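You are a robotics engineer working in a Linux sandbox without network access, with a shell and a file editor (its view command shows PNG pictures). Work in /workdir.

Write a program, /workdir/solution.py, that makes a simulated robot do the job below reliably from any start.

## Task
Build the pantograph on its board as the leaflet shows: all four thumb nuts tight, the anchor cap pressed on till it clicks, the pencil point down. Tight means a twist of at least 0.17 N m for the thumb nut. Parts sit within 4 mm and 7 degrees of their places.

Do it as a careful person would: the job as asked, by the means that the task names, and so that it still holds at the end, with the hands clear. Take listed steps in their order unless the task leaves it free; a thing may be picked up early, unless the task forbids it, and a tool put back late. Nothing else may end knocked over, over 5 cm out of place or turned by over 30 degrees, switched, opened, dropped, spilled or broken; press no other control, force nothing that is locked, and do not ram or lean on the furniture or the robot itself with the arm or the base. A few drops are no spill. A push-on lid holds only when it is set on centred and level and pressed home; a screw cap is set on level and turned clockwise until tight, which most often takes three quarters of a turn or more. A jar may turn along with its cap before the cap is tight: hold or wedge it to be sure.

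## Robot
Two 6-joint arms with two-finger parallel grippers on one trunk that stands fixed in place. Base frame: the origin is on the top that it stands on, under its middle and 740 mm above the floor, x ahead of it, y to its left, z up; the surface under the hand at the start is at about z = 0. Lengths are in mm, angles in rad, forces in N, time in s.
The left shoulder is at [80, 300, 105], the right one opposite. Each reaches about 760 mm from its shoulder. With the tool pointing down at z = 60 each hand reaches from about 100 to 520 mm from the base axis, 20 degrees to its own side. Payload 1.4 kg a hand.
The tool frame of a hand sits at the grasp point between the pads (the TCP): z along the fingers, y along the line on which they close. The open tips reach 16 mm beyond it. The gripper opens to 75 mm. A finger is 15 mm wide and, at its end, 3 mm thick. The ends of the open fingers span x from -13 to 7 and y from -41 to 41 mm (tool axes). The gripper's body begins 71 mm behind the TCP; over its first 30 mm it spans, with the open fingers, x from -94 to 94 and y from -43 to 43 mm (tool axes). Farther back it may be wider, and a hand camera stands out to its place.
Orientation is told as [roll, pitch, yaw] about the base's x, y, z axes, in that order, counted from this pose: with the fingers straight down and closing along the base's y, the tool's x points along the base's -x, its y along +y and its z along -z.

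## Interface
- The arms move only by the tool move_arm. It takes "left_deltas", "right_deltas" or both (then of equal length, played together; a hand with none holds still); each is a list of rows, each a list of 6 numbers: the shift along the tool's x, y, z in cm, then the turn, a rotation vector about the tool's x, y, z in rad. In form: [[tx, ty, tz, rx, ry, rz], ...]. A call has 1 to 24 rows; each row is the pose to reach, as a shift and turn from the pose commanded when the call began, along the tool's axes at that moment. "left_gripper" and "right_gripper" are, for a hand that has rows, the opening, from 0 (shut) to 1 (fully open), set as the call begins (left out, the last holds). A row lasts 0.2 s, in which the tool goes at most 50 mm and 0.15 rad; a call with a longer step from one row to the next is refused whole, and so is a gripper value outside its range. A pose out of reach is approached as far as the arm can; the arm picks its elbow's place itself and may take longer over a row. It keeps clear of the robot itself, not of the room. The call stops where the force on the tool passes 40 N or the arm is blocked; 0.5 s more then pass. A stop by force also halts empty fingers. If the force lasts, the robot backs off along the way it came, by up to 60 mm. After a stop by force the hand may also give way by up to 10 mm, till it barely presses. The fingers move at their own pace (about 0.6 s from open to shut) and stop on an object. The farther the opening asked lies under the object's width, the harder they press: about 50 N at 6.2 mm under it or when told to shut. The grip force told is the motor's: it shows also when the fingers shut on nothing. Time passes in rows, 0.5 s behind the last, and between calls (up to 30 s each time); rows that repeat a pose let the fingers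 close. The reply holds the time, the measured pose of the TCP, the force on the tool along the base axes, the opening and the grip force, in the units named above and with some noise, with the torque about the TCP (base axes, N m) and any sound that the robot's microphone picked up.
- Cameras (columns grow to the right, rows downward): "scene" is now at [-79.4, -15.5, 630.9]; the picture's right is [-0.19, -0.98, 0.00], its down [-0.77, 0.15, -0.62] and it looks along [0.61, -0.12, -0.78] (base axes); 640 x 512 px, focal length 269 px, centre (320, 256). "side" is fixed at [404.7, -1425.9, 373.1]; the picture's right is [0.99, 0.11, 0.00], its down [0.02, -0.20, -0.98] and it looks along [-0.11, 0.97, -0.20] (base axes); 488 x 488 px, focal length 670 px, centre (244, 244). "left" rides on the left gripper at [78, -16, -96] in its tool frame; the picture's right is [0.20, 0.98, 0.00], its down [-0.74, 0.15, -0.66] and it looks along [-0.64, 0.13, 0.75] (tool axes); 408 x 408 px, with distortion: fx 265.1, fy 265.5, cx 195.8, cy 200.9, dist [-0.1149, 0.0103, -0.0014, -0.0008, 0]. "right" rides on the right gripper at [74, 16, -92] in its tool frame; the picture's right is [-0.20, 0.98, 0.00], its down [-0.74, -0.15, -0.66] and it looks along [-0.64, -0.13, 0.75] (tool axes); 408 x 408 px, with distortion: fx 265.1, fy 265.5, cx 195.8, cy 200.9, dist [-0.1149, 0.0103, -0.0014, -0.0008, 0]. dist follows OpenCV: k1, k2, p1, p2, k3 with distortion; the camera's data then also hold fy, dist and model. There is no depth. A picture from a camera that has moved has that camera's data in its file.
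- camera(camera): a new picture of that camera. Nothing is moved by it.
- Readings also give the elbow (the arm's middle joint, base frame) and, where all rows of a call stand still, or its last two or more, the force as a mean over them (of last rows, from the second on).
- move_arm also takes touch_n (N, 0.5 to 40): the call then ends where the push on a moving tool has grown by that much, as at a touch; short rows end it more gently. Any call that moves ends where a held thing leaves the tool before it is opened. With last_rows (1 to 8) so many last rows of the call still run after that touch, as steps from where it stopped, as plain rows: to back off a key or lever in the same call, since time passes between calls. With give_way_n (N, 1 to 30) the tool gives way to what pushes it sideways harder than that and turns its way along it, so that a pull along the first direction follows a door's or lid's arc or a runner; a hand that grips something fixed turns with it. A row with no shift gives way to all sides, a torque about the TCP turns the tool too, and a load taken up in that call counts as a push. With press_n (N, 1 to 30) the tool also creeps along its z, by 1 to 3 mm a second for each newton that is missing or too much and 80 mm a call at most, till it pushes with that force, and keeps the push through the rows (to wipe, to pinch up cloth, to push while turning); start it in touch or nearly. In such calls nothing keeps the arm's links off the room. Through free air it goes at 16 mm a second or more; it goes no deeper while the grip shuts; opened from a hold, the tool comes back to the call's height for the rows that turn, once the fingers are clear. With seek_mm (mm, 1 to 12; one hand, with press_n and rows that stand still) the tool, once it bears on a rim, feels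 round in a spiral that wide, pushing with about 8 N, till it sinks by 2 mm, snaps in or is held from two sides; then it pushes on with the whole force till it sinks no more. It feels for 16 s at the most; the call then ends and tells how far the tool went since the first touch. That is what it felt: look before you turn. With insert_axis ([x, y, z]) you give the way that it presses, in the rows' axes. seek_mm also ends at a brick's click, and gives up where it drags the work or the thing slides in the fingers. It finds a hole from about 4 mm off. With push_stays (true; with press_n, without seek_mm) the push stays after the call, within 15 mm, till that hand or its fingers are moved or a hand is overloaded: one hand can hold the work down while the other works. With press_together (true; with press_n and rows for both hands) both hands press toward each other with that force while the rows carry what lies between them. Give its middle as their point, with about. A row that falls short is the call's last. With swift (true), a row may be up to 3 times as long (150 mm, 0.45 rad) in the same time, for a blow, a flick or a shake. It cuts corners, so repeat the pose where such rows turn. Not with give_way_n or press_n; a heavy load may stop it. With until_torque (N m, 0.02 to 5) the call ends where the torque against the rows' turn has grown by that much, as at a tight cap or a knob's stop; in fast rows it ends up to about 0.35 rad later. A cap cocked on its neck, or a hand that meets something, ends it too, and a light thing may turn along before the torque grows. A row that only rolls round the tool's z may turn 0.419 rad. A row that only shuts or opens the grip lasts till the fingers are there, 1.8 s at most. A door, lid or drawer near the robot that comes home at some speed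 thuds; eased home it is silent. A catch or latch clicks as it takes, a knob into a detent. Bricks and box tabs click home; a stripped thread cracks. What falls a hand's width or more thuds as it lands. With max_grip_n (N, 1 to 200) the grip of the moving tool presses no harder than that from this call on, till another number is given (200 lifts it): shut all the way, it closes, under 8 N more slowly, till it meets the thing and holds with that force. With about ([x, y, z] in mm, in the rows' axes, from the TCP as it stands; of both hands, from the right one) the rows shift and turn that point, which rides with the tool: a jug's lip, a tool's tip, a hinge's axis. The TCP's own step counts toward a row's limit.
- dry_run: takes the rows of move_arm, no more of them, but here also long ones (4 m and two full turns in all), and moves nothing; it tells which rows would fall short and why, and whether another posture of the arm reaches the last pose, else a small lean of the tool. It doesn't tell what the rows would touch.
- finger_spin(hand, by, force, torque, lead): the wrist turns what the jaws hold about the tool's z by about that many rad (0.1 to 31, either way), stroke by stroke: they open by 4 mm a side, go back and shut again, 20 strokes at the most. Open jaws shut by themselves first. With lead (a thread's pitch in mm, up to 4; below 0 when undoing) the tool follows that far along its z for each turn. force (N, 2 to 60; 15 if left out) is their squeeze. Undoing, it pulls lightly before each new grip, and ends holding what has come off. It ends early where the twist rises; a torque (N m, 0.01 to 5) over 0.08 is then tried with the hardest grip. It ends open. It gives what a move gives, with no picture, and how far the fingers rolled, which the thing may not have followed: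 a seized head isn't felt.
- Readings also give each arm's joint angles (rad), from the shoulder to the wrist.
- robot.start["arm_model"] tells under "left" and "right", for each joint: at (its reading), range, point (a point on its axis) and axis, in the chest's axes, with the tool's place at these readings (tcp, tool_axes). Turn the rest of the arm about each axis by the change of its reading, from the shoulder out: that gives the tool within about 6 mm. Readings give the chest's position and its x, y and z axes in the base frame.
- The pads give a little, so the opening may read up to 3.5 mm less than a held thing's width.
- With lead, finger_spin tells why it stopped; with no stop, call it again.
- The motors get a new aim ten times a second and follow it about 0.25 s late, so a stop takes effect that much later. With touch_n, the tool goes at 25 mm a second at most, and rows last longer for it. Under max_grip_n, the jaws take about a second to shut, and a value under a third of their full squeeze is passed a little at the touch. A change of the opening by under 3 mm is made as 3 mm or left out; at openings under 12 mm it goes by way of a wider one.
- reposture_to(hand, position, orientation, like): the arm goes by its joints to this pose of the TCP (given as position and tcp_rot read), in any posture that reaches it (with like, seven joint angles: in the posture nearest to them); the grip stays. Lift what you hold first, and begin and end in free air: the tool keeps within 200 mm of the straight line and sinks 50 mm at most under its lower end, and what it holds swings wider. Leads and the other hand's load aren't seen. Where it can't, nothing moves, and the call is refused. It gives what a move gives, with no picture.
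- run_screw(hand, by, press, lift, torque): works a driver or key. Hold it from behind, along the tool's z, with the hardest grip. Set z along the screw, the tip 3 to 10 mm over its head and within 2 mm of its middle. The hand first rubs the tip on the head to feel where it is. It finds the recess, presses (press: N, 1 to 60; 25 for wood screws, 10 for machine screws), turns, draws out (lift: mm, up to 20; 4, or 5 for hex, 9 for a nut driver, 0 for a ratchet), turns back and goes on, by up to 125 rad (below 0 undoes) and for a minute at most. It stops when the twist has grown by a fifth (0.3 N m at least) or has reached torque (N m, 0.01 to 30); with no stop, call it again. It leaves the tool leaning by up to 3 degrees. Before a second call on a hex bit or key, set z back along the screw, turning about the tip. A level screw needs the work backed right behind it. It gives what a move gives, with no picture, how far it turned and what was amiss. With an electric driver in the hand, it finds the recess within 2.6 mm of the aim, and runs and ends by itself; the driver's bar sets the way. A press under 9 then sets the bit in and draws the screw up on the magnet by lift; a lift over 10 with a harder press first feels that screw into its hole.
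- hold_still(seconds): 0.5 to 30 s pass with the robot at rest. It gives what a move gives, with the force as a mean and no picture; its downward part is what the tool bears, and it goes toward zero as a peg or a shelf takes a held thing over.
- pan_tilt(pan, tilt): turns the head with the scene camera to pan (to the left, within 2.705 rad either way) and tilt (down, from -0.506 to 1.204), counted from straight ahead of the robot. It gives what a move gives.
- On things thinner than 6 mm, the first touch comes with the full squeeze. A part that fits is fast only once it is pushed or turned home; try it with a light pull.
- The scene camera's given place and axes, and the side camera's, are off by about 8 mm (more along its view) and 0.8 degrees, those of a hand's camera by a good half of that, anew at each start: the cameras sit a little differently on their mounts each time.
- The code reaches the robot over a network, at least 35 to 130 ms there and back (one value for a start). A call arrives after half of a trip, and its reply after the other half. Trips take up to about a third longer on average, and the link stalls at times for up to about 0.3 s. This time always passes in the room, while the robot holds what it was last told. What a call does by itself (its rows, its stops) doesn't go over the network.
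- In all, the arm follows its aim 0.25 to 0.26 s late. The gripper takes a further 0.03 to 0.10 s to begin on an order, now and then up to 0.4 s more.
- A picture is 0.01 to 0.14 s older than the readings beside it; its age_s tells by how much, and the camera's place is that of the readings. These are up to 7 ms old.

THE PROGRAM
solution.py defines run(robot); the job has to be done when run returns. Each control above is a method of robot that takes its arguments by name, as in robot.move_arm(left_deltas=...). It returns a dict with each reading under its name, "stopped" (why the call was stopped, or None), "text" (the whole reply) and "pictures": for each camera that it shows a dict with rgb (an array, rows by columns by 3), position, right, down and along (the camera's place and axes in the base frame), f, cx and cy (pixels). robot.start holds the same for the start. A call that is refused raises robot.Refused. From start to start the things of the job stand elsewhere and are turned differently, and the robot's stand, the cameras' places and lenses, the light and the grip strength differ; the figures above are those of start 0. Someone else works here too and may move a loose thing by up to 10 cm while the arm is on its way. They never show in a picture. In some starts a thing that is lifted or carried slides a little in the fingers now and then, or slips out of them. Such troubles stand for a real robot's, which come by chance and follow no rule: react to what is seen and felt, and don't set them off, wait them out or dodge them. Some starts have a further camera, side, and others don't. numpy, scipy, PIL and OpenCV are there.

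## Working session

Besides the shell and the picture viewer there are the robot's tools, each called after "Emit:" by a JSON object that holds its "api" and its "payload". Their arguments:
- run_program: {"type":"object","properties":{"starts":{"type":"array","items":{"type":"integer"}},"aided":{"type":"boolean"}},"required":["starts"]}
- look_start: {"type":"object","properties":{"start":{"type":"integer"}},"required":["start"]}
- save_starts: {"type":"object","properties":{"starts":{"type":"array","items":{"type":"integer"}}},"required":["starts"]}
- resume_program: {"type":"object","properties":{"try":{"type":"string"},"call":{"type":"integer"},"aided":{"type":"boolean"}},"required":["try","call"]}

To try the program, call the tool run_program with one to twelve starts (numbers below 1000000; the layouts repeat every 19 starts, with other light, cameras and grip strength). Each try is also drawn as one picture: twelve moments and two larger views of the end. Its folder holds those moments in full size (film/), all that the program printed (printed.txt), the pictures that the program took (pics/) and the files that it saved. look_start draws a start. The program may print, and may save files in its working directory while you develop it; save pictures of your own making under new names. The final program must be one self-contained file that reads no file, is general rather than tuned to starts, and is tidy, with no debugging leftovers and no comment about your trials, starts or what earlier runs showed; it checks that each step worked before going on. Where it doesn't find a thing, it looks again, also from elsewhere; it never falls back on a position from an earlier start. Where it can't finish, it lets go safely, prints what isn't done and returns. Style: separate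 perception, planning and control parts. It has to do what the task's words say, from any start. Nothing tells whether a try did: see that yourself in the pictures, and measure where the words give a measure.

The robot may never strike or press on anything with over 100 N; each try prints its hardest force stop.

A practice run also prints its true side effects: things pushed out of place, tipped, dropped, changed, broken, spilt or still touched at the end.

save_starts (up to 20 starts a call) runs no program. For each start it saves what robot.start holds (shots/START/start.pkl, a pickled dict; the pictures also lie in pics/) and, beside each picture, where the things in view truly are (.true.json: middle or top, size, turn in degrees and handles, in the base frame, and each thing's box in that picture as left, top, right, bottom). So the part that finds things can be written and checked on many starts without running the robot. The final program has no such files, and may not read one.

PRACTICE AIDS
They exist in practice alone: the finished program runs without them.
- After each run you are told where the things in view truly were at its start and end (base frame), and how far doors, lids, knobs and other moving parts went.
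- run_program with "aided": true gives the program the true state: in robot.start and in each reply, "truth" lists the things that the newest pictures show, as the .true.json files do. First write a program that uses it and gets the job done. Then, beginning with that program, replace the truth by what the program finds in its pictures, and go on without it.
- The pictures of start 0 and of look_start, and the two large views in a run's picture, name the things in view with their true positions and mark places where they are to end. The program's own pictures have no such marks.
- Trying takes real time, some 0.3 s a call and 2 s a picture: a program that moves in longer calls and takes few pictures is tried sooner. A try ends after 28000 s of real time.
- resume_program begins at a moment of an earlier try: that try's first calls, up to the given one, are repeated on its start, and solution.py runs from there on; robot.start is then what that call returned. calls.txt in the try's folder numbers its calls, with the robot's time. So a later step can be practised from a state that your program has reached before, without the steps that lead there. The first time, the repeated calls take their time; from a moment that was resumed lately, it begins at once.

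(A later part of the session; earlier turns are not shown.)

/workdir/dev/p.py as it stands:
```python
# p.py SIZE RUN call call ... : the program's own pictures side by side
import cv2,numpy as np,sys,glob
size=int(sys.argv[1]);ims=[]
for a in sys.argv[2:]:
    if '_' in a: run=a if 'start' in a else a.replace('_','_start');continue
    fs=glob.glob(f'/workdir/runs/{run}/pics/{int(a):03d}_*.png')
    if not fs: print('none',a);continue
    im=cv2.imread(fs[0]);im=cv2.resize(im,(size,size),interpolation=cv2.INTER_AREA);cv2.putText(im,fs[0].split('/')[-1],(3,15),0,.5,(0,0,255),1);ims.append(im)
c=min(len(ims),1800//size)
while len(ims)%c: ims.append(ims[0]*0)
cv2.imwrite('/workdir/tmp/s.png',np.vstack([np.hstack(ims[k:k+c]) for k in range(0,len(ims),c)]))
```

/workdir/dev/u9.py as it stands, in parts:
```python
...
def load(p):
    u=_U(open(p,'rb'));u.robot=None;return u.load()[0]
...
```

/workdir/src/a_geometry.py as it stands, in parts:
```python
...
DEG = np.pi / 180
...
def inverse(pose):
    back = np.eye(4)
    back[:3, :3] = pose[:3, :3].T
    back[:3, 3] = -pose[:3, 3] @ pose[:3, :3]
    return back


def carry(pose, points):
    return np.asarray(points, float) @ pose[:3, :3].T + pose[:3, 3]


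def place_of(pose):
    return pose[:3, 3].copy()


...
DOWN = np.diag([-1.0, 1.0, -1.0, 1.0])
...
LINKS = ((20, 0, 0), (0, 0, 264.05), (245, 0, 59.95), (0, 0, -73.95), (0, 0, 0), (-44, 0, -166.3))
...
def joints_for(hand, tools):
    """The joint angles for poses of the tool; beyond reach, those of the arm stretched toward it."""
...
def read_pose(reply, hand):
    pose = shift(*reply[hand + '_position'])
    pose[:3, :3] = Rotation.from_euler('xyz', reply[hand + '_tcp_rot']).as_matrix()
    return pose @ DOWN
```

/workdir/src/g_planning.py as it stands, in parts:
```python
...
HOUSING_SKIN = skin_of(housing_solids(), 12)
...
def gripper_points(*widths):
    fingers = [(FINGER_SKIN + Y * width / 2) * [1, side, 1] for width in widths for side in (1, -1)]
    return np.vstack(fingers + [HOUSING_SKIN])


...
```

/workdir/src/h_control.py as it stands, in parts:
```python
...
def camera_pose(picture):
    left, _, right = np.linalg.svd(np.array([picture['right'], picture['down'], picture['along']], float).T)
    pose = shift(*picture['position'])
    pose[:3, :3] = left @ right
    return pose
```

View /workdir/tmp/s.png

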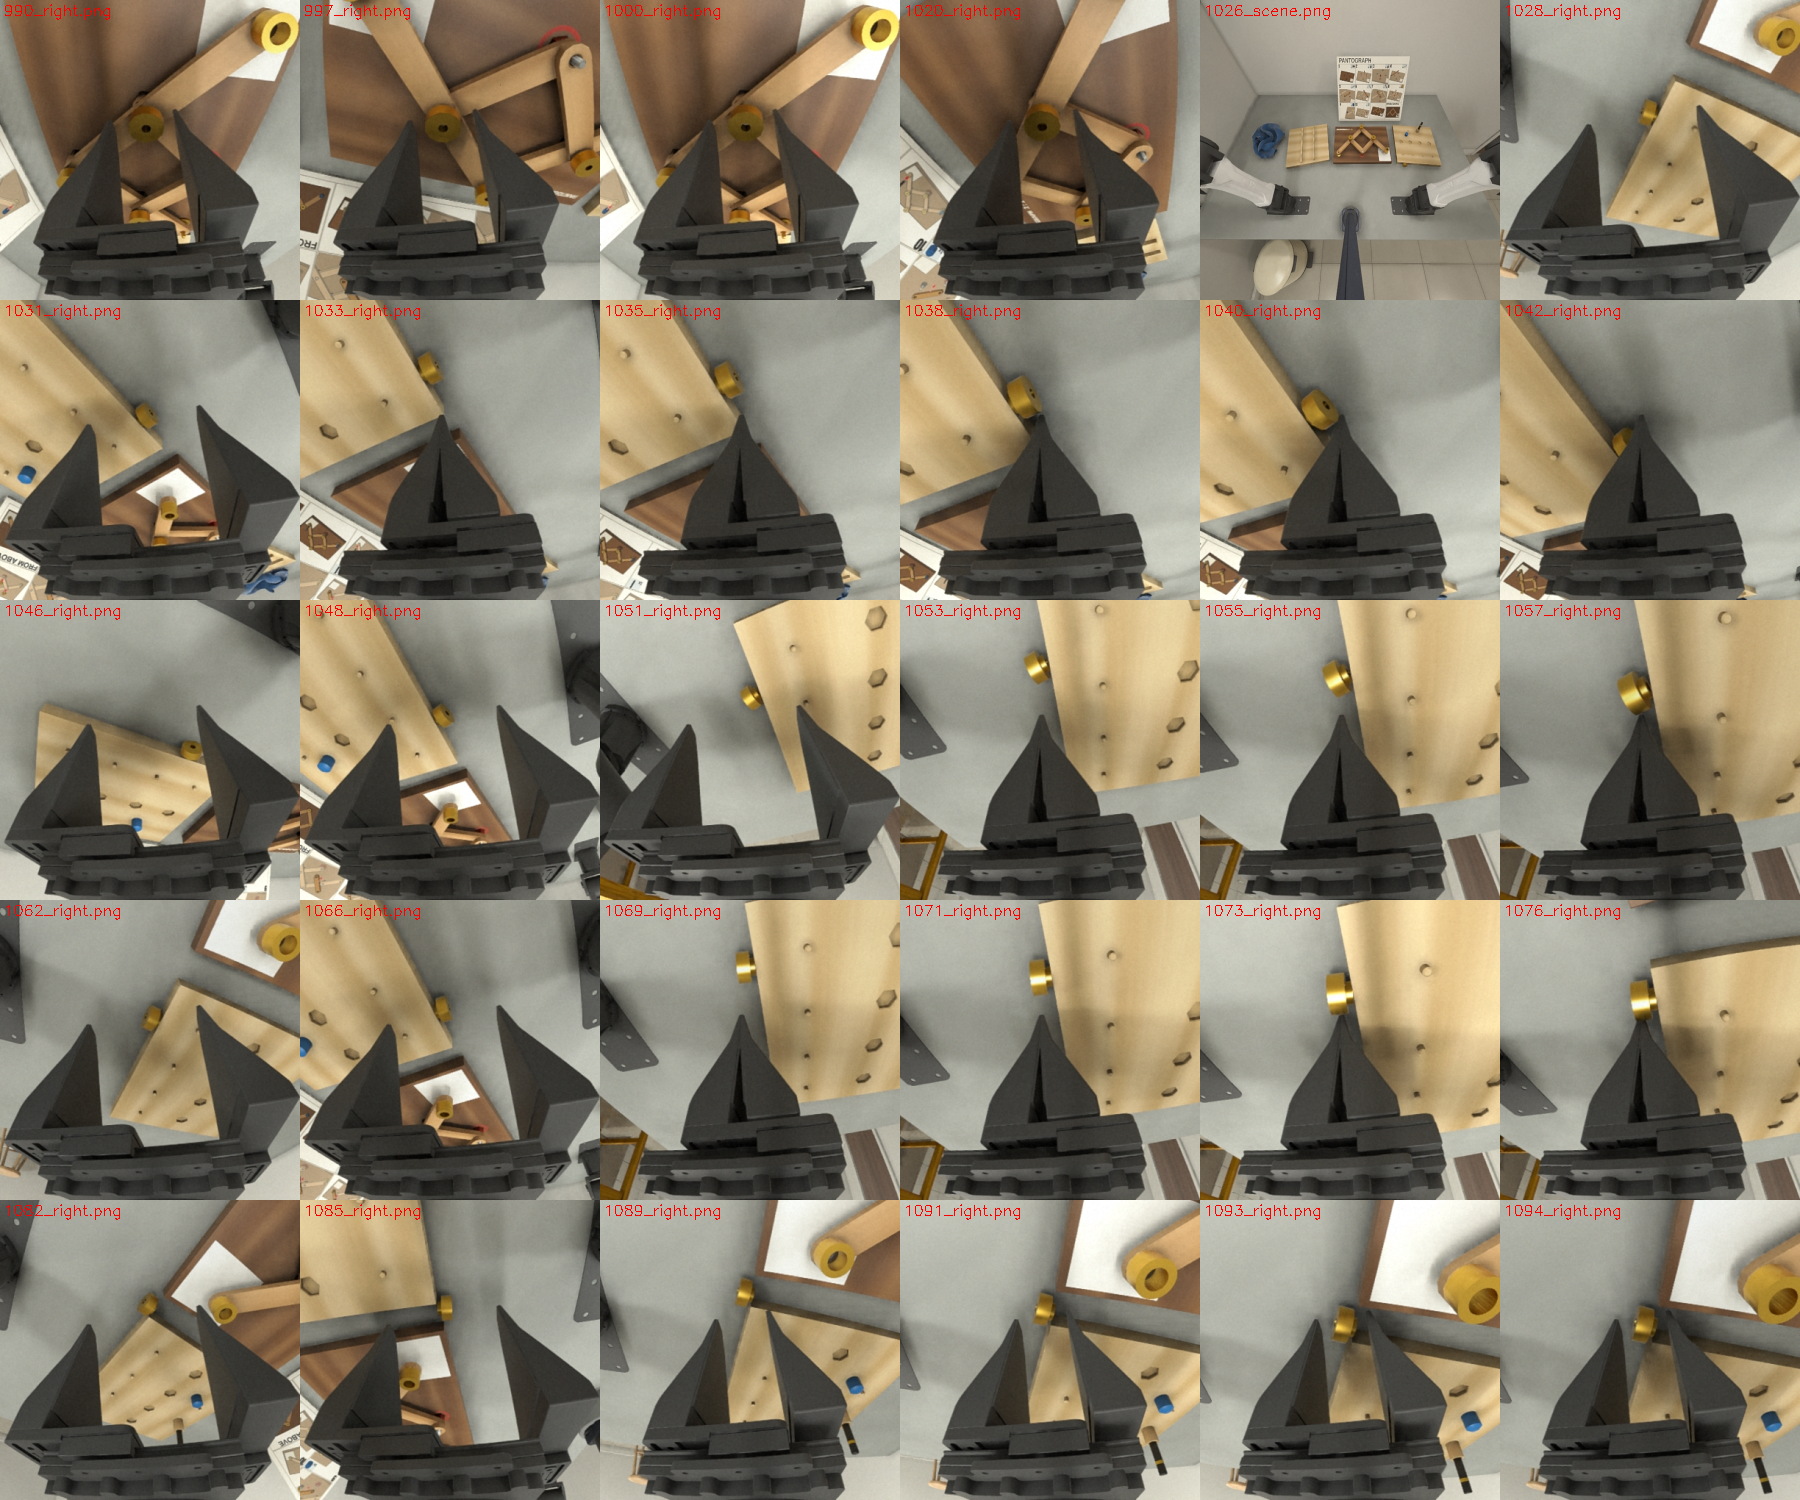

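```bash
cd /workdir && python dev/p.py 360 051_1000 1112 1114 1117 1119 1121 1128 1133 1135 1138 1140 1142 1149 1218 1221 1229 1231 1234 1241 1263 1271
```

```text
(no output)
```

View /workdir/tmp/s.png

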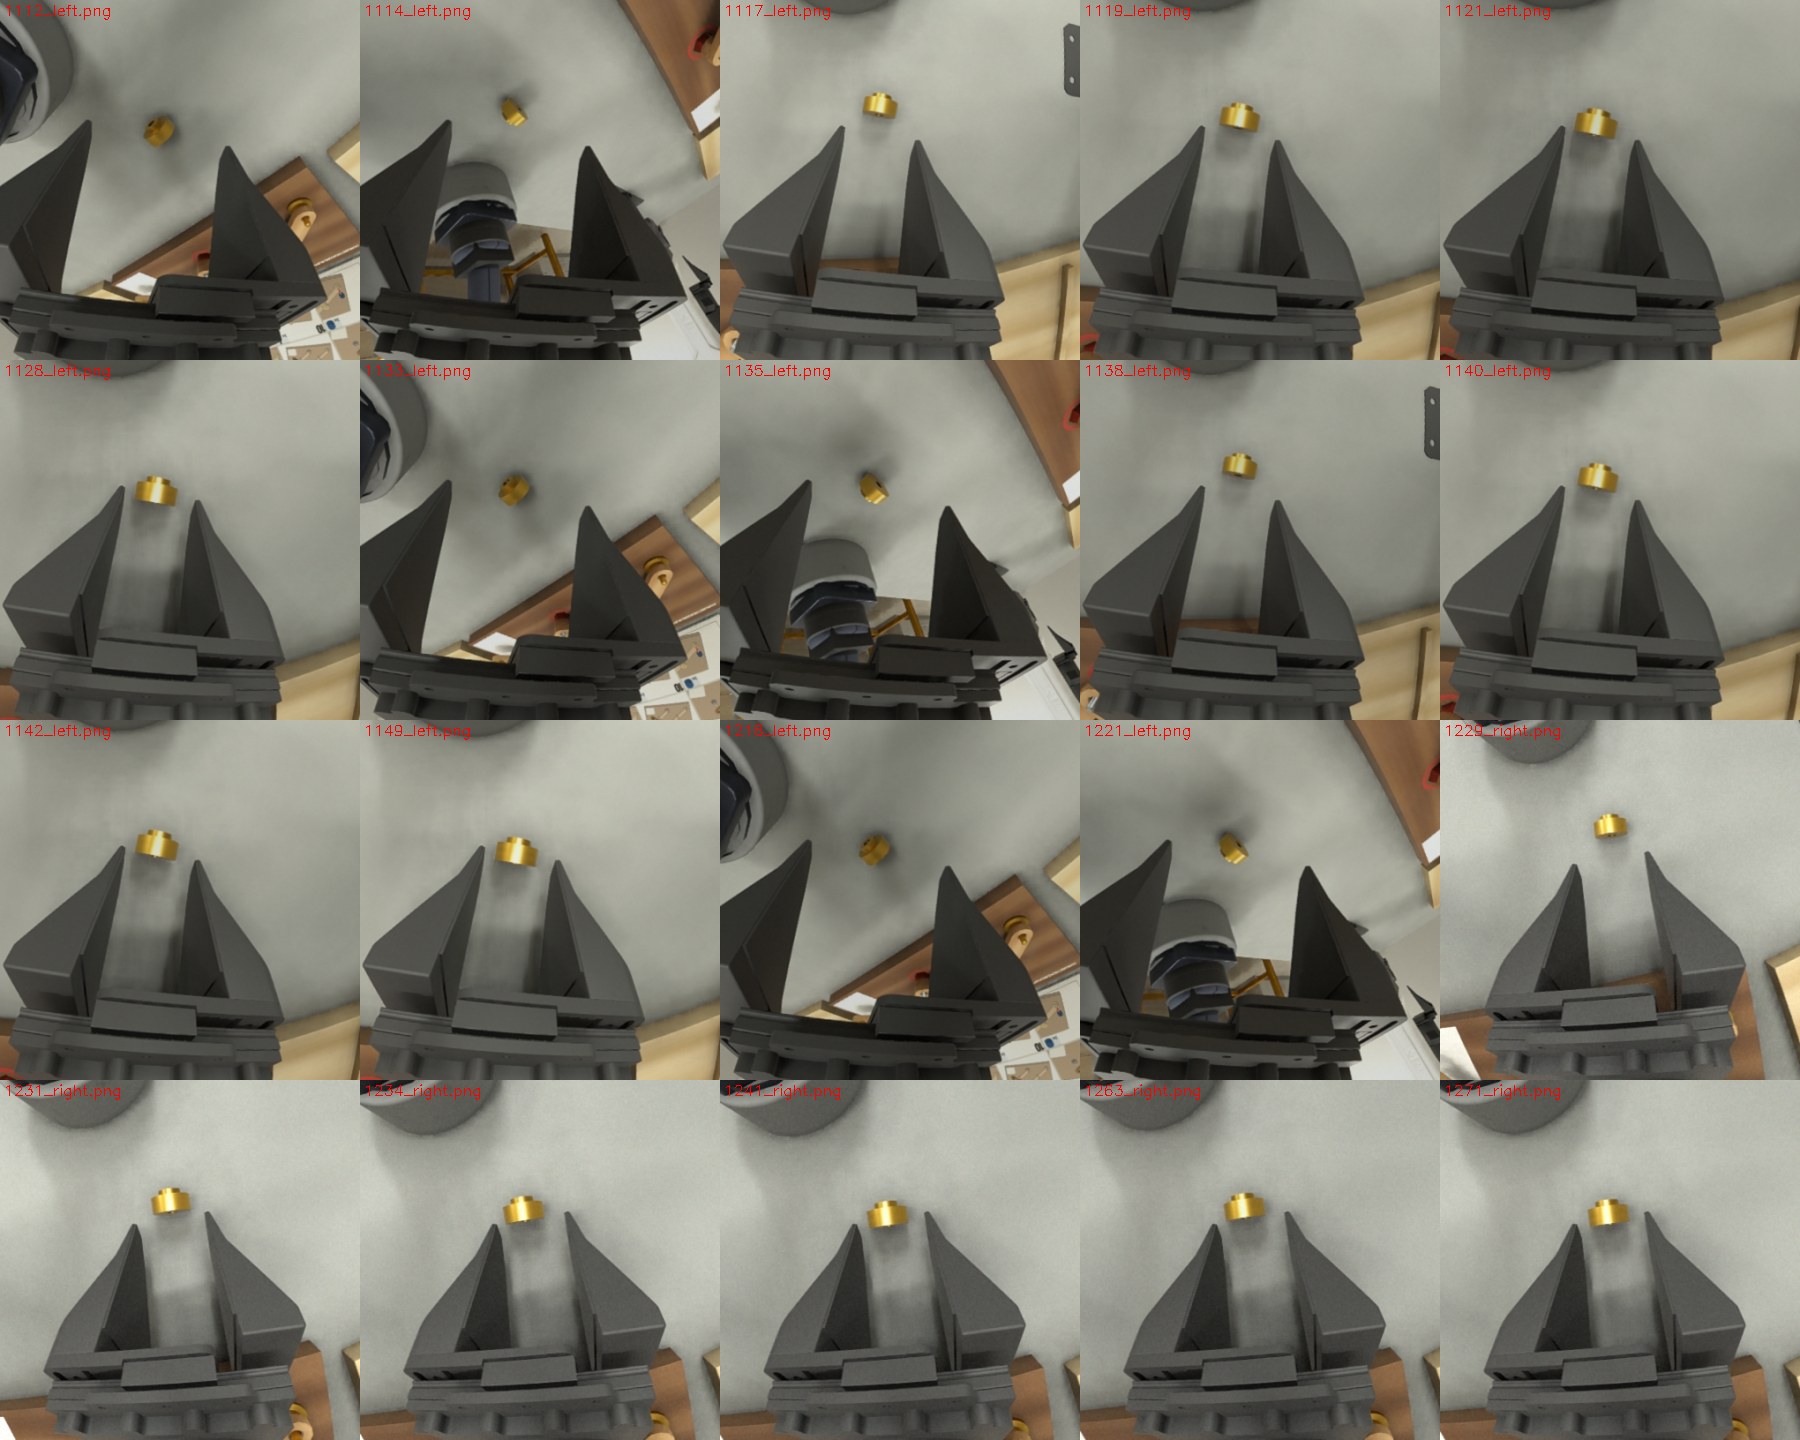

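```bash
cd /workdir && cat dev/lib.py | head -40; cat runs/051_start1000/pics/1128_left.json; cat src/c_world.py
```

```text
import glob,pickle,sys,time
for f in sorted(glob.glob('/workdir/src/[a-y]_*.py')): exec(compile(open(f).read(),f,'exec'))
np.set_printoptions(precision=2,suppress=True,linewidth=200)
def cam_pose(c):
    T=shift(*c['position']);R=np.array([c['right'],c['down'],c['along']]).T;u,_,vt=np.linalg.svd(R);T[:3,:3]=u@vt;return T
def draw(view,items,scale=2,rot=True,gamma=.8):
    im=(255*(((view.image-10)/255).clip(0,1))**gamma).astype(np.uint8)[...,::-1]
    im=cv2.resize(im,None,fx=scale,fy=scale,interpolation=cv2.INTER_CUBIC)
    for body,pose in items:
        o=Outline(view,body,pose)
        if len(o.points)<1: continue
        seen,found,off,n=o.measure(pose,2);px=o.trace(pose)[0]
        for p,s,f,d in zip(px,seen,found,off):
            if s: cv2.circle(im,tuple((((p+.5)*scale-.5)*8).round().astype(int).tolist()),8,(0,255,0) if f and abs(d)<.9 else (0,0,255),-1,shift=3)
    return im[::-1,::-1].copy() if rot and im.shape[0]==im.shape[1] else im
def grid(ims,cols,out='/workdir/tmp/s.png'):
    H=max(i.shape[0] for i in ims);W=max(i.shape[1] for i in ims);rows=(len(ims)+cols-1)//cols
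    S=np.zeros((rows*H,cols*W,3),np.uint8)
    for k,i in enumerate(ims): S[k//cols*H:k//cols*H+i.shape[0],k%cols*W:k%cols*W+i.shape[1]]=i
    cv2.imwrite(out,S)
def label(im,t): cv2.putText(im,t,(3,13),0,.45,(0,0,255),1);return im
class ShapeStats:
    """per-solid shift and stretch (mm at the solid's rim) that the pictures ask for; the pose per picture is free within cov"""
    def __init__(s): s.d={}
    def add(s,view,body,pose,cov,reach=3,key=None,skip_resting=True):
        o=Outline(view,body,pose)
        if len(o.points)<6: return
        seen,found,off,n=o.measure(pose,reach);M=np.einsum('ni,nij->nj',n,o.motion(pose));ns=len(body.solids)
        A=np.zeros((len(off),ns*6))
        for i,so in enumerate(o.dev[0]):
            k=body.solids.index(so);half=np.maximum(np.ptp(so.vertices,axis=0)/2,1e-3)
            A[i,6*k:6*k+3]=M[i,:3];A[i,6*k+3:6*k+6]=M[i,:3]*(o.points[i]-so.middle)/half
            if so.flat: A[i,6*k+2]=A[i,6*k+5]=0
        ok=found&~(o.dev[1]&skip_resting)
        s.d.setdefault(key or body.name,(body,[]))[1].append((A[ok],M[ok],off[ok],cov))
    def report(s):
        for name,(body,L) in s.d.items():
            x=np.zeros(L[0][0].shape[1]);ps=[np.zeros(6) for _ in L]
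            for sc in(2,1,.7,.5,.5):
                H=np.eye(len(x))*4;g=np.zeros(len(x));rs=[];st=[]
{"position": [119.2, 7.1, 158.8], "right": [-0.0601, 0.9928, 0.1036], "down": [0.9944, 0.0505, 0.0927], "along": [0.0868, 0.1086, -0.9903], "f": 265.1, "cx": 195.8, "cy": 200.9, "fy": 265.5, "dist": [-0.1149, 0.0103, -0.0014, -0.0008, 0], "model": "radial", "age_s": 0.031}

# ======================================================================================================
# The estimate: where everything is, and how each arm errs, in one Kalman filter
# ======================================================================================================

class Body:
    """A rigid thing. Its pose is counted from its parent: another body, an arm's model or None for the base frame."""

    def __init__(self, name, solids, parent=None, pose=None, slot=None):
        self.name, self.solids, self.parent, self.pose, self.slot = name, solids, parent, pose, slot

    @property
    def known(self):
        return self.pose is not None

    @property
    def kind(self):
        return KINDS[self.name]

    def rides_on(self, other):
        return self.parent is other or (isinstance(self.parent, Body) and self.parent.rides_on(other))


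class ArmModel:
    """The true joint angles are the read ones plus an offset, a sag under the arm's weight, a play and a slack
    that is new with every move. The arm's foot is a little off, too."""
    SAG_JOINTS = (1, 2, 3, 4)
    MASSES = {1: 1.2, 2: 1.0, 3: 0.45, 5: 0.8}
    PLAY = np.array([3.5, 1.6, 1.0, 1.2, 2.1, 1.5]) * MRAD
    MEAN = np.r_[np.array([0, 5, 0, 0, 0, 0, 0.8, 0.6, 11, 8]) * MRAD, -PLAY, np.zeros(6), 0, 0, -1.8, 0, -13 * MRAD, 0]
    SIGMA = np.r_[np.array([22, 14, 20, 30, 22, 35, 1, 3, 6, 4] + [0.6] * 6 + [0.9] * 6) * MRAD,
                  1.2, 1.8, 1.5, 4 * MRAD, 4 * MRAD, 0]
    SLACK, JOINT_TERMS, FOOT = slice(16, 22), slice(0, 22), slice(22, 28)

    def __init__(self, hand, slot, joints):
        self.hand, self.slot, self.joints = hand, slot, joints
        self.errors, self.play = self.MEAN.copy(), np.zeros(6)
        self.last = None, None

    def gravity(self, joints):
        """The torque of the arm's own weight on each joint, in N m."""
        screws, poses, torque = forward(self.hand, joints)[1], list(links(self.hand, joints)), np.zeros(6)
        for index, mass in self.MASSES.items():
            x, y, _ = carry(poses[index], np.array(LINKS[index]) * 0.5)
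            torque[:index + 1] += mass * 9.81e-3 * np.array([0, 0, -1, -y, x, 0]) @ screws[:, :index + 1]
        return torque

    def terms(self, joints, play):
        return np.c_[np.eye(6), np.diag(self.gravity(joints))[:, self.SAG_JOINTS], np.diag(play), np.eye(6)]

    def true_joints(self, joints):
        return joints + self.terms(joints, self.play) @ self.errors[self.JOINT_TERMS]

    def foot(self):
        base = shift(*arm_base(self.hand))
        return base @ pose_of(self.errors[self.FOOT]) @ inverse(base)

    def tool(self, joints=None):
        """Where the tool truly is when the motors read these angles, or their present ones."""
        joints = self.joints if joints is None else joints
        key = joints.tobytes(), self.play.tobytes(), self.errors.tobytes()
        if key != self.last[0]:
            self.last = key, self.foot() @ forward(self.hand, self.true_joints(joints))[0]
        return self.last[1]

    def sensitivity(self):
        screws = adjoint(self.foot()) @ forward(self.hand, self.true_joints(self.joints))[1]
        return np.c_[screws @ self.terms(self.joints, self.play), adjoint(shift(*arm_base(self.hand)))]

    def joints_to_read(self, tool):
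        """What the motors read when the tool truly stands at this pose."""
        true = joints = joints_for(self.hand, inverse(self.foot()) @ tool)
        for _ in range(2):
            joints = joints + true - self.true_joints(joints)
        return joints

    def joints_roughly(self, tools):
        """The same for many poses at once, with the errors of a usual posture."""
        usual = np.array([0, 0.5, 0.2, -0.7, 0, 0])
        return joints_for(self.hand, inverse(self.foot()) @ tools) + usual - self.true_joints(usual)


class World:
    def __init__(self):
        self.covariance = np.zeros((0, 0))
        self.bodies, self.arms = [], {}

    def reserve(self, covariance):
        start, size = len(self.covariance), len(covariance)
        self.covariance = np.pad(self.covariance, (0, size))
        self.covariance[start:, start:] = covariance
        return slice(start, start + size)

    def add_arm(self, hand, joints):
        self.arms[hand] = ArmModel(hand, self.reserve(np.diag(ArmModel.SIGMA ** 2)), joints)
        return self.arms[hand]

    def add(self, name, solids, parent=None, pose=None, covariance=np.zeros((6, 6))):
        self.bodies.append(Body(name, solids, parent, pose, self.reserve(covariance)))
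        return self.bodies[-1]

    def pose(self, body):
        if body is None:
            return np.eye(4)
        return body.tool() if isinstance(body, ArmModel) else self.pose(body.parent) @ body.pose

    def sensitivity(self, body):
        """How the filter's state moves the body, as a twist in the base frame."""
        if body is None:
            return np.zeros((6, len(self.covariance)))
        if isinstance(body, ArmModel):
            matrix = self.sensitivity(None)
            matrix[:, body.slot] = body.sensitivity()
            return matrix
        matrix = self.sensitivity(body.parent)
        matrix[:, body.slot] += adjoint(self.pose(body))
        return matrix

    def between(self, reference, body):
        """The body's pose from the reference, and how the state moves it along the body's own axes."""
        pose = self.pose(body)
        return (inverse(self.pose(reference)) @ pose,
                adjoint(inverse(pose)) @ (self.sensitivity(body) - self.sensitivity(reference)))

    def put(self, body, parent, pose, covariance):
        """Starts a body's estimate afresh."""
        body.parent, body.pose = parent, pose
        self.covariance[body.slot, :] = self.covariance[:, body.slot] = 0
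        self.covariance[body.slot, body.slot] = covariance

    def hand_over(self, body, parent):
        """From now on the body moves with this parent."""
        body.pose, matrix = self.between(parent, body)
        body.parent = parent
        self.covariance[body.slot, :] = matrix @ self.covariance
        self.covariance[:, body.slot] = self.covariance @ matrix.T

    def restate(self, body, change):
        """Takes other axes for a body that looks the same in them."""
        matrix = adjoint(inverse(change))
        body.pose = body.pose @ change
        self.covariance[body.slot, :] = matrix @ self.covariance[body.slot, :]
        self.covariance[:, body.slot] = self.covariance[:, body.slot] @ matrix.T

    def doubt(self, body, covariance):
        self.covariance[body.slot, body.slot] += covariance

    def arm_moved(self, hand, joints):
        arm = self.arms[hand]
        step = joints - arm.joints
        arm.joints, arm.play = joints, np.clip(arm.play + step / arm.PLAY, -1, 1)
        keep = np.exp(-np.abs(step).sum() - np.minimum(0.04 + np.abs(step) / 0.01, 0.25))
        index = np.arange(arm.slot.start, arm.slot.stop)[arm.SLACK]
        arm.errors[arm.SLACK] *= keep
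        self.covariance[index, :] *= keep[:, None]
        self.covariance[:, index] *= keep
        self.covariance[index, index] += (1 - keep ** 2) * arm.SIGMA[arm.SLACK] ** 2

    def fuse(self, reference, body, seen, information, floor):
        """Takes in a measured pose of the body from the reference; information may lack some directions."""
        step = np.zeros(len(self.covariance))
        for _ in range(3):
            expected, matrix = self.between(reference, body)
            cross = self.covariance @ matrix.T
            gain = cross @ np.linalg.solve(np.eye(6) + information @ (matrix @ cross + floor), information)
            change = gain @ (twist_of(inverse(expected) @ seen) + matrix @ step) - step
            self.nudge(change)
            step += change
            if np.abs(matrix @ change)[3:].max() < 0.01:
                break
        self.covariance -= gain @ cross.T
        self.covariance = (self.covariance + self.covariance.T) / 2

    def nudge(self, change):
        for arm in self.arms.values():
            arm.errors += change[arm.slot]
        for body in self.bodies:
            if body.known and change[body.slot].any():
                body.pose = body.pose @ pose_of(change[body.slot])
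```

```bash
cd /workdir && cat src/a_geometry.py | sed -n 1,200p
```

```text
"""Builds the pantograph of the leaflet with two soft-jointed arms and their hand cameras.

Lengths are in mm and angles in rad. A pose is a 4x4 matrix; a twist is a shift and a rotation vector.
"""
import contextlib
import functools
import itertools

import cv2
import numpy as np
from scipy.optimize import lsq_linear
from scipy.spatial import ConvexHull
from scipy.spatial.transform import Rotation


class Setback(Exception):
    """A step went otherwise than planned."""


class OutOfReach(Setback):
    """An arm was told a pose that it may not take."""


# ======================================================================================================
# Geometry
# ======================================================================================================

X, Y, Z = np.eye(3)
MRAD = 1e-3
DEG = np.pi / 180


def shift(x=0.0, y=0.0, z=0.0):
    pose = np.eye(4)
    pose[:3, 3] = x, y, z
    return pose


def turn(vector):
    pose = np.eye(4)
    pose[:3, :3] = cv2.Rodrigues(np.array(vector, float))[0]
    return pose


def pose_of(twist):
    return shift(*twist[:3]) @ turn(twist[3:])


def twist_of(pose):
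    return np.r_[pose[:3, 3], Rotation.from_matrix(pose[:3, :3]).as_rotvec()]


def inverse(pose):
    back = np.eye(4)
    back[:3, :3] = pose[:3, :3].T
    back[:3, 3] = -pose[:3, 3] @ pose[:3, :3]
    return back


def carry(pose, points):
    return np.asarray(points, float) @ pose[:3, :3].T + pose[:3, 3]


def place_of(pose):
    return pose[:3, 3].copy()


def yaw_of(pose):
    return np.arctan2(pose[1, 0], pose[0, 0])


def adjoint(pose):
    """Takes a twist from the pose's own axes to those that the pose is given in."""
    rotation = pose[:3, :3]
    return np.block([[rotation, np.cross(pose[:3, 3], rotation.T).T], [np.zeros((3, 3)), rotation]])


def unit(vectors):
    return vectors / (np.linalg.norm(vectors, axis=-1, keepdims=True) + 1e-12)


def wrap(angle, period=2 * np.pi):
    return (angle + period / 2) % period - period / 2


def tilt_of(pose):
    return np.arccos(np.clip(pose[2, 2], -1, 1))


def about(point, pose):
    """The same movement as the pose, made about this point."""
    return shift(*point) @ pose @ shift(*-np.asarray(point))


def apart(a, b):
    """The distance between two points as seen from above."""
    return np.linalg.norm((np.asarray(a)[..., :2] - np.asarray(b)[..., :2]), axis=-1)


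def spread(*sigmas):
    return np.diag(np.square(np.array(sigmas, float)))


# ======================================================================================================
# Kinematics. Joints: base, shoulder, elbow, wrist pitch, wrist side, roll; at zero the upper arm is
# upright and the tool points down.
# ======================================================================================================

HANDS = ('left', 'right')
SIDE = {'left': 1, 'right': -1}
DOWN = np.diag([-1.0, 1.0, -1.0, 1.0])
JOINT_AXES = (Z, Y, Y, Y, X, Z)
LINKS = ((20, 0, 0), (0, 0, 264.05), (245, 0, 59.95), (0, 0, -73.95), (0, 0, 0), (-44, 0, -166.3))
JOINT_LOW = np.array([-2.5, -1.5, -1.536, -3.1, -1.53, -2.059])
JOINT_HIGH = np.array([2.5, 2.05, 1.483, -0.035, 1.53, 2.059])
STRAIGHT_ELBOW = -0.9


def arm_base(hand):
    return np.array([60.0, 300.0 * SIDE[hand], 105.0])


def links(hand, joints):
    """The pose of each link at its joint, and last that of the flange."""
    pose = shift(*arm_base(hand))
    for angle, axis, link in zip(joints, JOINT_AXES, LINKS):
        pose = pose @ turn(axis * angle)
        yield pose
        pose = pose @ shift(*link)
    yield pose


def forward(hand, joints):
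    """The tool's pose, and each joint's axis as a twist in the base frame (6x6)."""
    poses, screws = list(links(hand, joints)), []
    for pose, axis in zip(poses, JOINT_AXES):
        (x, y, z), (a, b, c) = pose[:3, 3], pose[:3, :3] @ axis
        screws.append((y * c - z * b, z * a - x * c, x * b - y * a, a, b, c))
    return poses[-1] @ DOWN, np.array(screws).T


def joints_for(hand, tools):
    """The joint angles for poses of the tool; beyond reach, those of the arm stretched toward it."""
    flange = tools @ DOWN
    x, y, z = np.moveaxis(flange[..., :3, 3] - flange[..., :3, :3] @ LINKS[5] - arm_base(hand), -1, 0)
    base = np.arctan2(y, x)
    cos, sin = np.cos(base)[..., None], np.sin(base)[..., None]
    ahead, across = cos * flange[..., 0, :] + sin * flange[..., 1, :], cos * flange[..., 1, :] - sin * flange[..., 0, :]
    pitch = np.arctan2(ahead[..., 2], flange[..., 2, 2])
    out, up = np.hypot(x, y) - LINKS[0][0] - LINKS[3][2] * np.sin(pitch), z - LINKS[3][2] * np.cos(pitch)
    upper, fore, span = LINKS[1][2], np.linalg.norm(LINKS[2]), np.hypot(out, up)
    cosine = (upper ** 2 + span ** 2 - fore ** 2) / (2 * upper * span)
    shoulder = np.arctan2(out, up) - np.arccos(np.clip(cosine, -1, 1))
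    forearm = (np.arctan2(out - upper * np.sin(shoulder), up - upper * np.cos(shoulder))
               - np.arctan2(LINKS[2][0], LINKS[2][2]))
    return np.stack([base, shoulder, forearm - shoulder, pitch - forearm,
                     -np.arcsin(np.clip(across[..., 2], -1, 1)), np.arctan2(across[..., 0], across[..., 1])], -1)


def joint_margin(joints):
    """How far the joints are from their stops, and the elbow from being nearly straight."""
    from_stops = np.minimum(joints - JOINT_LOW, JOINT_HIGH - joints).min(-1)
    return np.minimum(from_stops, (joints[..., 2] - STRAIGHT_ELBOW) / 2)


def read_pose(reply, hand):
    pose = shift(*reply[hand + '_position'])
    pose[:3, :3] = Rotation.from_euler('xyz', reply[hand + '_tcp_rot']).as_matrix()
    return pose @ DOWN
```

```bash
cd /workdir && cat > /tmp/r1.py <<'EOF'
exec(open('/workdir/dev/lib.py').read())
import json
def mount(h):
    s=pickle.load(open(sorted(glob.glob('/workdir/shots/*/start.pkl'))[0],'rb'))
    return inverse(read_pose(s,h))@camera_pose(s['pictures'][h])
for n in (1117,1119,1121,1128,1140,1142,1149,1164,1171,1185,1192,1206,1213,1229,1231,1234,1241,1261,1263,1271):
    f=glob.glob(f'/workdir/runs/051_start1000/pics/{n}_*.json')[0];h=f.split('_')[-1][:-5]
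    T=camera_pose(json.load(open(f)))@inverse(mount(h))
    q=joints_for(h,T)
    P=carry(T,gripper_points(38));Hs=carry(T,HOUSING_SKIN)
    low=Hs[Hs[:,2].argmin()]
    print(n,h,'tcp',place_of(T),'z',T[:3,2],'lean %.0f'%(np.arccos(-T[2,2])/DEG),'q',q,'lowest',P[P[:,2].argmin()],'housing low',low, 'wrist',carry(T@DOWN,-np.array(LINKS[5])))
EOF
python /tmp/r1.py; cat src/b_shapes.py
```

```text
1117 left tcp [151.06  18.12  68.06] z [-0.59  0.03 -0.8 ] lean 37 q [-0.91  0.57  0.01 -0.13 -0.47  0.7 ] lowest [148.03  38.53  51.2 ] housing low [260.35  58.39  65.98] wrist [285.07   8.88 175.51]
1119 left tcp [137.17  19.39  44.53] z [-0.59  0.03 -0.81] lean 36 q [-0.94  0.56  0.12 -0.25 -0.48  0.74] lowest [134.13  39.73  27.59] housing low [246.34  59.99  42.62] wrist [270.91  10.96 152.4 ]
1121 left tcp [130.89  21.52  34.86] z [-0.59  0.02 -0.81] lean 36 q [-0.95  0.55  0.18 -0.31 -0.48  0.76] lowest [127.82  41.82  17.89] housing low [239.79  62.86  33.62] wrist [263.98  14.1  143.6 ]
1128 left tcp [126.65  20.83  34.65] z [-0.59  0.05 -0.81] lean 36 q [-0.97  0.56  0.16 -0.29 -0.47  0.75] lowest [124.08  41.45  17.97] housing low [236.55  59.45  33.92] wrist [259.55   8.51 143.17]
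1140 left tcp [136.82  20.47  44.12] z [-0.59  0.02 -0.81] lean 36 q [-0.94  0.56  0.13 -0.26 -0.48  0.74] lowest [133.72  40.79  27.16] housing low [245.88  61.37  42.15] wrist [270.6   12.53 151.98]
1142 left tcp [129.75  21.06  35.06] z [-0.59  0.02 -0.81] lean 36 q [-0.95  0.55  0.18 -0.31 -0.49  0.76] lowest [126.66  41.35  18.07] housing low [238.62  62.47  33.75] wrist [262.88  13.78 143.76]
1149 left tcp [126.25  20.84  34.57] z [-0.59  0.04 -0.81] lean 36 q [-0.97  0.56  0.17 -0.3  -0.48  0.75] lowest [123.68  41.34  17.76] housing low [236.1   59.56  33.78] wrist [258.98   9.35 143.4 ]
1164 left tcp [129.86  19.38  33.96] z [-0.58  0.02 -0.81] lean 35 q [-0.96  0.55  0.18 -0.33 -0.48  0.77] lowest [126.86  39.56  16.83] housing low [238.6   61.14  33.42] wrist [262.    13.16 143.92]
1171 left tcp [126.63  20.74  34.39] z [-0.59  0.04 -0.81] lean 36 q [-0.97  0.56  0.17 -0.3  -0.48  0.76] lowest [123.98  41.27  17.62] housing low [236.36  59.85  33.54] wrist [259.55   9.48 143.01]
1185 left tcp [129.91  20.89  35.43] z [-0.59  0.02 -0.81] lean 36 q [-0.95  0.55  0.18 -0.31 -0.49  0.76] lowest [126.71  41.18  18.46] housing low [238.68  62.56  33.69] wrist [263.5   13.91 143.59]
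1192 left tcp [130.01  21.31  34.98] z [-0.59  0.03 -0.81] lean 36 q [-0.96  0.56  0.17 -0.3  -0.48  0.76] lowest [127.14  41.78  18.17] housing low [239.24  61.78  34.27] wrist [262.85  11.89 143.88]
1206 left tcp [129.01  20.7   35.05] z [-0.59  0.03 -0.81] lean 36 q [-0.96  0.55  0.18 -0.31 -0.48  0.77] lowest [125.82  41.13  18.26] housing low [237.76  62.4   33.85] wrist [262.42  12.79 143.35]
1213 left tcp [126.65  22.6   33.67] z [-0.58  0.05 -0.81] lean 36 q [-0.97  0.56  0.17 -0.3  -0.47  0.76] lowest [124.13  43.29  17.08] housing low [236.43  61.55  33.89] wrist [258.85  10.13 143.03]
1229 right tcp [153.6   27.84  71.06] z [-0.58  0.09 -0.81] lean 36 q [ 0.95  0.59 -0.06 -0.22  0.55 -0.87] lowest [148.21   8.91  53.1 ] housing low [256.62 -26.45  68.08] wrist [285.65  13.59 180.38]
1231 right tcp [137.39  29.32  47.18] z [-0.57  0.09 -0.81] lean 36 q [ 0.98  0.59  0.05 -0.35  0.56 -0.92] lowest [132.06  10.45  29.15] housing low [240.32 -25.15  44.58] wrist [268.86  14.56 157.13]
1234 right tcp [131.65  33.9   40.18] z [-0.56  0.12 -0.82] lean 35 q [ 1.    0.57  0.1  -0.43  0.57 -0.96] lowest [126.09  15.5   21.73] housing low [233.31 -22.92  37.71] wrist [261.44  13.99 151.31]
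1241 right tcp [128.27  32.76  39.28] z [-0.57  0.11 -0.82] lean 35 q [ 1.01  0.57  0.1  -0.42  0.57 -0.95] lowest [122.98  14.15  20.97] housing low [230.9  -22.28  36.87] wrist [258.71  15.86 150.15]
1261 right tcp [136.13  30.2   47.37] z [-0.58  0.08 -0.81] lean 36 q [ 0.99  0.59  0.04 -0.34  0.56 -0.91] lowest [131.03  11.23  29.37] housing low [239.83 -22.79  44.62] wrist [268.03  17.45 157.06]
1263 right tcp [132.82  33.37  38.97] z [-0.56  0.11 -0.82] lean 35 q [ 1.    0.58  0.09 -0.41  0.56 -0.96] lowest [127.58  14.74  20.66] housing low [235.12 -22.33  37.66] wrist [262.13  15.95 151.08]
1271 right tcp [128.86  32.35  39.05] z [-0.57  0.09 -0.82] lean 35 q [ 1.01  0.58  0.09 -0.4   0.56 -0.95] lowest [123.78  13.54  20.87] housing low [231.97 -21.82  37.39] wrist [259.11  17.5  150.42]


# ======================================================================================================
# What the things look like: convex solids with a colour each
# ======================================================================================================

# Lightness, redness and yellowness, as logarithms against the grey of the table. Brass may glare and show white.
TONES = {
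    'table': (0, 0, 0), 'walnut': (0, 0.27, 0.22), 'walnut pocket': (-0.6, 0.27, 0.22), 'ring': (0, 0.72, 0.15),
    'pine': (0.3, 0.12, 0.22), 'pine pocket': (-0.1, 0.14, 0.25), 'beech': (0.25, 0.24, 0.24),
    'hole': (-0.8, 0.25, 0.3), 'brass': (-0.1, 0.22, 0.85), 'bore': (-0.8, 0.4, 0.85), 'black': (-0.9, 0, 0),
    'red': (-0.4, 0.85, 0.05), 'blue': (-0.3, -0.65, -0.4), 'blue bore': (-1.1, -0.5, -0.3), 'steel': (0, 0, 0),
    'paper': (0.8, 0, 0), 'gripper': (-0.7, 0, 0),
}
MATERIALS = list(TONES)
TONE_TABLE = np.array([TONES[name] for name in MATERIALS], float)
GLARE_TABLE = np.array([(0.7, 0, 0.22) if name == 'brass' else TONES[name] for name in MATERIALS], float)
TONE_OF_RGB = np.array([[1 / 3, 1 / 3, 1 / 3], [1, -1, 0], [0, 1, -1]])
TONE_TRUST = np.array([0.3, 1.0, 1.0])

BOARD_TOP, POCKET_FLOOR = 20.0, 11.0
PINE_TOP = 18.0
HEAD_HEIGHT, PIVOT_HEIGHT = 18.0, 42.0
SEAT = POCKET_FLOOR + HEAD_HEIGHT
BAR_PITCH, BAR_WIDTH, BAR_THICKNESS, SOCKET_TOP = 95.0, 22.0, 8.0, 22.0
NUT_RADIUS, NUT_HEIGHT, NUT_COLLAR = 12.5, 14.0, 5.0
CAP_RADIUS, CAP_HEIGHT = 9.0, 18.0
PENCIL_RADIUS, PENCIL_LENGTH = 5.5, 80.0
ANCHOR_TOP = 46.0
RAIL_TOP = 26.0

# The joints of the linkage on the board: x runs along its long side to the right, y away from the robot.
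HALF = BAR_PITCH / np.sqrt(2)
SITES = {'left': (-HALF, 5), 'top': (0, 5 + HALF), 'right': (HALF, 5), 'tracer': (0, 5 - HALF),
         'anchor': (-2 * HALF, 5 - HALF), 'pencil': (2 * HALF, 5 - HALF)}
JOINT_SITES = ('left', 'top', 'right', 'tracer')
TRAY_POCKETS = [(x, 5) for x in (-84, -28, 28, 84)]
TRAY_PEGS = [(x, -70) for x in (-84, -28, 28, 84)] + [(-28, 76)]
TUBE_SITE, TUBE_FLOOR, TUBE_TOP = (28, 76), 4.0, 40.0


class Solid:
    """A convex solid, with points along its edges. weight tells how well its outline can be measured."""

    def __init__(self, vertices, material, step=2.0, weight=1.0, flat=False):
        self.vertices = np.array(vertices, float)
        self.material, self.weight, self.flat = MATERIALS.index(material), weight, flat
        hull = ConvexHull(self.vertices)
        self.planes = hull.equations[np.unique(hull.equations.round(3) + 0.0, axis=0, return_index=True)[1]]
        self.middle = (self.vertices.min(0) + self.vertices.max(0)) / 2
        self.radius = np.linalg.norm(self.vertices - self.middle, axis=1).max()
        rows = []
        for face, neighbours in enumerate(hull.neighbors):
            for corner, other in enumerate(neighbours):
                first, second = hull.equations[[face, other], :3]
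                if other > face and first @ second < 1 - 1e-7:
                    a, b = self.vertices[np.delete(hull.simplices[face], corner)]
                    length = np.linalg.norm(b - a)
                    count = max(1, round(length / step)) if length > 0.3 else 0
                    rows += [(a + (b - a) * (k + 0.5) / count, (b - a) / length, first, second) for k in range(count)]
        self.edges = np.array(rows)
        self.triangles = self.vertices[hull.simplices]


def skin_of(solids, step):
    """Points all over the solids, about a step apart."""
    points = []
    for a, b, c in np.vstack([solid.triangles for solid in solids]):
        count = int(max(np.linalg.norm([b - a, c - a, c - b], axis=1)) / step * 1.5) + 1
        points += [a + (b - a) * i / count + (c - a) * j / count
                   for i in range(count + 1) for j in range(count + 1 - i)]
    points = np.array(points)[np.unique(np.round(np.array(points) / step), axis=0, return_index=True)[1]]
    return np.vstack([points] + [solid.vertices for solid in solids])


def ring(radius, z, sides=24, at=(0, 0), phase=0.0):
    angles = phase + np.arange(sides) * 2 * np.pi / sides
    return np.c_[at[0] + radius * np.cos(angles), at[1] + radius * np.sin(angles), np.full(sides, z)]


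def lathe(profile, material, sides=24, at=(0, 0), phase=0.0, **options):
    return Solid(np.vstack([ring(radius, z, sides, at, phase) for radius, z in profile]), material, **options)


def spot(radius, z, material, sides=16, at=(0, 0), phase=0.0, layer=1, **options):
    """A mark on a flat face."""
    return lathe([(radius, z - 0.03 * layer), (radius, z + 0.03 * layer)], material, sides, at, phase, flat=True,
                 **options)


def box(xs, ys, zs, material, **options):
    return Solid(list(itertools.product(xs, ys, zs)), material, **options)


def hex_pocket(at, top, material):
    return spot(10.6, top, material, 6, at, 30 * DEG, layer=3, weight=0)


def board_solids():
    tracer, anchor = SITES['tracer'], SITES['anchor']
    return [box((-165.2, 165.2), (-105.2, 105.2), (0, BOARD_TOP), 'walnut', step=7),
            box((94.0, 160.6), (-99.5, -28.95), (BOARD_TOP - 0.1, BOARD_TOP + 0.1), 'paper', step=7, flat=True),
            spot(17.1, BOARD_TOP, 'ring', 32, tracer, step=4),
            spot(13.45, BOARD_TOP, 'walnut', 32, tracer, layer=2, step=4),
            lathe([(12.8, BOARD_TOP), (12.8, 22), (9, 25)], 'brass', 24, anchor, weight=0),
            lathe([(9, 25), (9, SEAT)], 'brass', 24, anchor, weight=0),
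            lathe([(2.9, SEAT), (2.9, ANCHOR_TOP - 1.5), (2, ANCHOR_TOP)], 'brass', 12, anchor, weight=0),
            *[hex_pocket(SITES[site], BOARD_TOP, 'walnut pocket') for site in JOINT_SITES]]


def tray_solids():
    """The board that the small parts come on."""
    return [box((-120, 120), (-110, 110), (0, PINE_TOP), 'pine', step=7),
            lathe([(9.5, PINE_TOP), (9.5, TUBE_TOP)], 'pine', 12, TUBE_SITE, weight=0),
            *[lathe([(2.5, PINE_TOP), (2.5, 24)], 'pine', 6, site, weight=0) for site in TRAY_PEGS],
            *[hex_pocket(site, PINE_TOP, 'pine pocket') for site in TRAY_POCKETS]]


def rack_solids():
    """The board that the bars come on."""
    return [box((-120, 120), (-110, 110), (0, PINE_TOP), 'pine', step=7),
            *[box((x - 4, x + 4), (-100, 100), (PINE_TOP, RAIL_TOP), 'pine', step=7, weight=0) for x in (-35, 35)]]


def leaflet_solids():
    """It leans back on its lower edge."""
    return [Solid([(x, y + thickness, z) for x in (-210, 210) for y, z in ((0, 0), (143, 265)) for thickness in (0, 3)],
                  'paper', step=12)]


def stand_solids():
    """The head's mast and the arms' feet, and their plates with the room that the robot keeps round them."""
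    feet = [arm_base(hand)[:2] for hand in HANDS]
    return [lathe([(70, 0), (70, 60)], 'gripper', 12, (-30, 0), step=50, weight=0),
            lathe([(40, 0), (40, 400)], 'gripper', 12, (-50, 0), step=50, weight=0),
            *[lathe([(56, 0), (56, 110)], 'gripper', 12, foot, step=50, weight=0) for foot in feet],
            *[box((x - 57, x + 57), (y - 165, y + 165), (0, 27), 'gripper', step=50, weight=0) for x, y in feet]]


def pivot_solids(material):
    return [lathe([(9.15, 0.1), (9.15, HEAD_HEIGHT - 0.4)], material, 6, phase=30 * DEG),
            lathe([(2.9, HEAD_HEIGHT - 1), (2.9, PIVOT_HEIGHT - 12)], 'steel', 12, weight=0),
            lathe([(2.9, PIVOT_HEIGHT - 12), (2.9, PIVOT_HEIGHT - 1), (2.2, PIVOT_HEIGHT)], 'steel', 12, weight=0.4)]


def nut_solids():
    """A disc on a narrow collar."""
    return [lathe([(12.1, NUT_COLLAR), (12.1, NUT_HEIGHT)], 'brass', 32),
            lathe([(6, 0), (6, NUT_COLLAR)], 'brass', 16),
            spot(3.0, NUT_HEIGHT, 'bore', 12), spot(3.0, 0, 'bore', 12)]


def cap_solids():
    return [lathe([(8.7, 0), (8.7, 15), (6.2, 16.8), (2, CAP_HEIGHT)], 'blue'),
            spot(3.0, 0, 'blue bore', 12, weight=0.3)]


def pencil_solids():
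    return [lathe([(5.2, 12), (5.2, PENCIL_LENGTH - 1), (4.2, PENCIL_LENGTH)], 'black', step=3),
            lathe([(0.5, 0), (5.2, 12)], 'beech', 12, weight=0),
            lathe([(5.3, 61), (5.3, 64)], 'brass', 24, weight=0.5)]


def bar_solids(holes, socket=None):
    ends = [min(holes), max(holes) if socket is None else socket]
    solids = [Solid(np.vstack([ring(BAR_WIDTH / 2, z, 20, (x, 0), 9 * DEG) for x in ends for z in (0, BAR_THICKNESS)]),
                    'beech', step=4)]
    solids += [spot(3.7, z, 'hole', at=(x, 0)) for x in holes for z in (0, BAR_THICKNESS)]
    if socket is not None:
        solids += [lathe([(10.5, BAR_THICKNESS), (10.5, SOCKET_TOP)], 'brass', at=(socket, 0), step=3),
                   spot(6.0, SOCKET_TOP, 'hole', at=(socket, 0), weight=0)]
    return solids


# Four sections of a finger from its tip up, in tool axes with the jaws shut.
FINGER = np.array([[(6.5, 0, 13.85), (6.5, 2.6, 13.85), (-5.8, 0, 13.85), (-5.8, 1.5, 13.85)],
                   [(6.8, 0.66, -13.4), (6.8, 7.3, -13.4), (-33.4, 0.7, -19.05), (-33.4, 6, -19.05)],
                   [(6.9, 2.5, -45.4), (6.9, 20.6, -45.4), (-74.3, 1.55, -42.6), (-74.3, 23.2, -42.6)],
                   [(8, 2.5, -64), (8, 30, -64), (-76, 1.55, -64), (-76, 33, -64)]])


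def finger_solids(side):
    sections = FINGER * [1, side, 1]
    return [Solid(np.vstack(sections[k:k + 2]), 'gripper', step=step, weight=weight)
            for k, step, weight in ((0, 1.5, 1), (1, 3, 1), (2, 8, 0))]


def palm_solids():
    return [box((-94, 8), (-55, 55), (-100, -64), 'gripper', step=10, weight=0)]


def housing_solids():
    """The gripper's body with its camera, and the wrist, for keeping clear."""
    return [box((-94, 96), (-45, 45), (-125, -70), 'gripper', step=50, weight=0),
            box((-85, 8), (-50, 50), (-85, -62), 'gripper', step=50, weight=0),
            box((-86, -2), (-42, 42), (-250, -125), 'gripper', step=50, weight=0)]


class Kind:
    """What parts of one sort have in common. The first solid is the one that it is known by. turns is how many equal
    ways it can stand (0: round), rests are the tilts in degrees that it stays lying at, and zone tells where it is
    gripped: for a bar the places along it, else from what height to what height."""

    def __init__(self, solids, turns, width, rests, zone):
        self.solids, self.turns, self.width, self.rests, self.zone = solids, turns, width, rests, zone
        self.is_bar, self.is_pivot = width == BAR_WIDTH, turns == 6
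        self.middle = solids[0].middle
        self.colours = (['beech', 'brass'] if self.is_bar else
                        sorted({MATERIALS[solid.material] for solid in solids if solid.weight == 1 and not solid.flat}))
        self.skin = skin_of([solid for solid in solids if not solid.flat], 5)
        self.equals = np.array([turn(Z * 2 * np.pi * k / (turns or 24)) for k in range(turns or 24)])

    def lying(self, attitude):
        """The pose with this attitude in which the part touches the plane z = 0 with its middle over the origin."""
        x, y, _ = attitude[:3, :3] @ self.middle
        return shift(-x, -y, -(self.skin @ attitude[2, :3]).min()) @ attitude


KINDS = {
    'black pivot': Kind(pivot_solids('black'), 6, 6, (0, 90), (HEAD_HEIGHT + 2, None)),
    'tracer pivot': Kind(pivot_solids('red'), 6, 6, (0, 90), (HEAD_HEIGHT + 2, None)),
    'plain long bar': Kind(bar_solids((-95, 0, 95)), 2, BAR_WIDTH, (0,), (0, -18, 18, -55, 55, -72, 72)),
    'socket bar': Kind(bar_solids((-95, 0), 95), 1, BAR_WIDTH, (0,), (18, 0, 55, -18, -55, -70)),
    'short bar': Kind(bar_solids((-47.5, 47.5)), 2, BAR_WIDTH, (0,), (0, -15, 15)),
    'thumb nut': Kind(nut_solids(), 0, 2 * NUT_RADIUS, (0, 90, 180), (3.0, NUT_HEIGHT - 1.8)),
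    'anchor cap': Kind(cap_solids(), 0, 2 * CAP_RADIUS, (0, 90), (3.5, CAP_HEIGHT - 2)),
    'pencil': Kind(pencil_solids(), 0, 2 * PENCIL_RADIUS, (90,), (60.0, None)),
}
```

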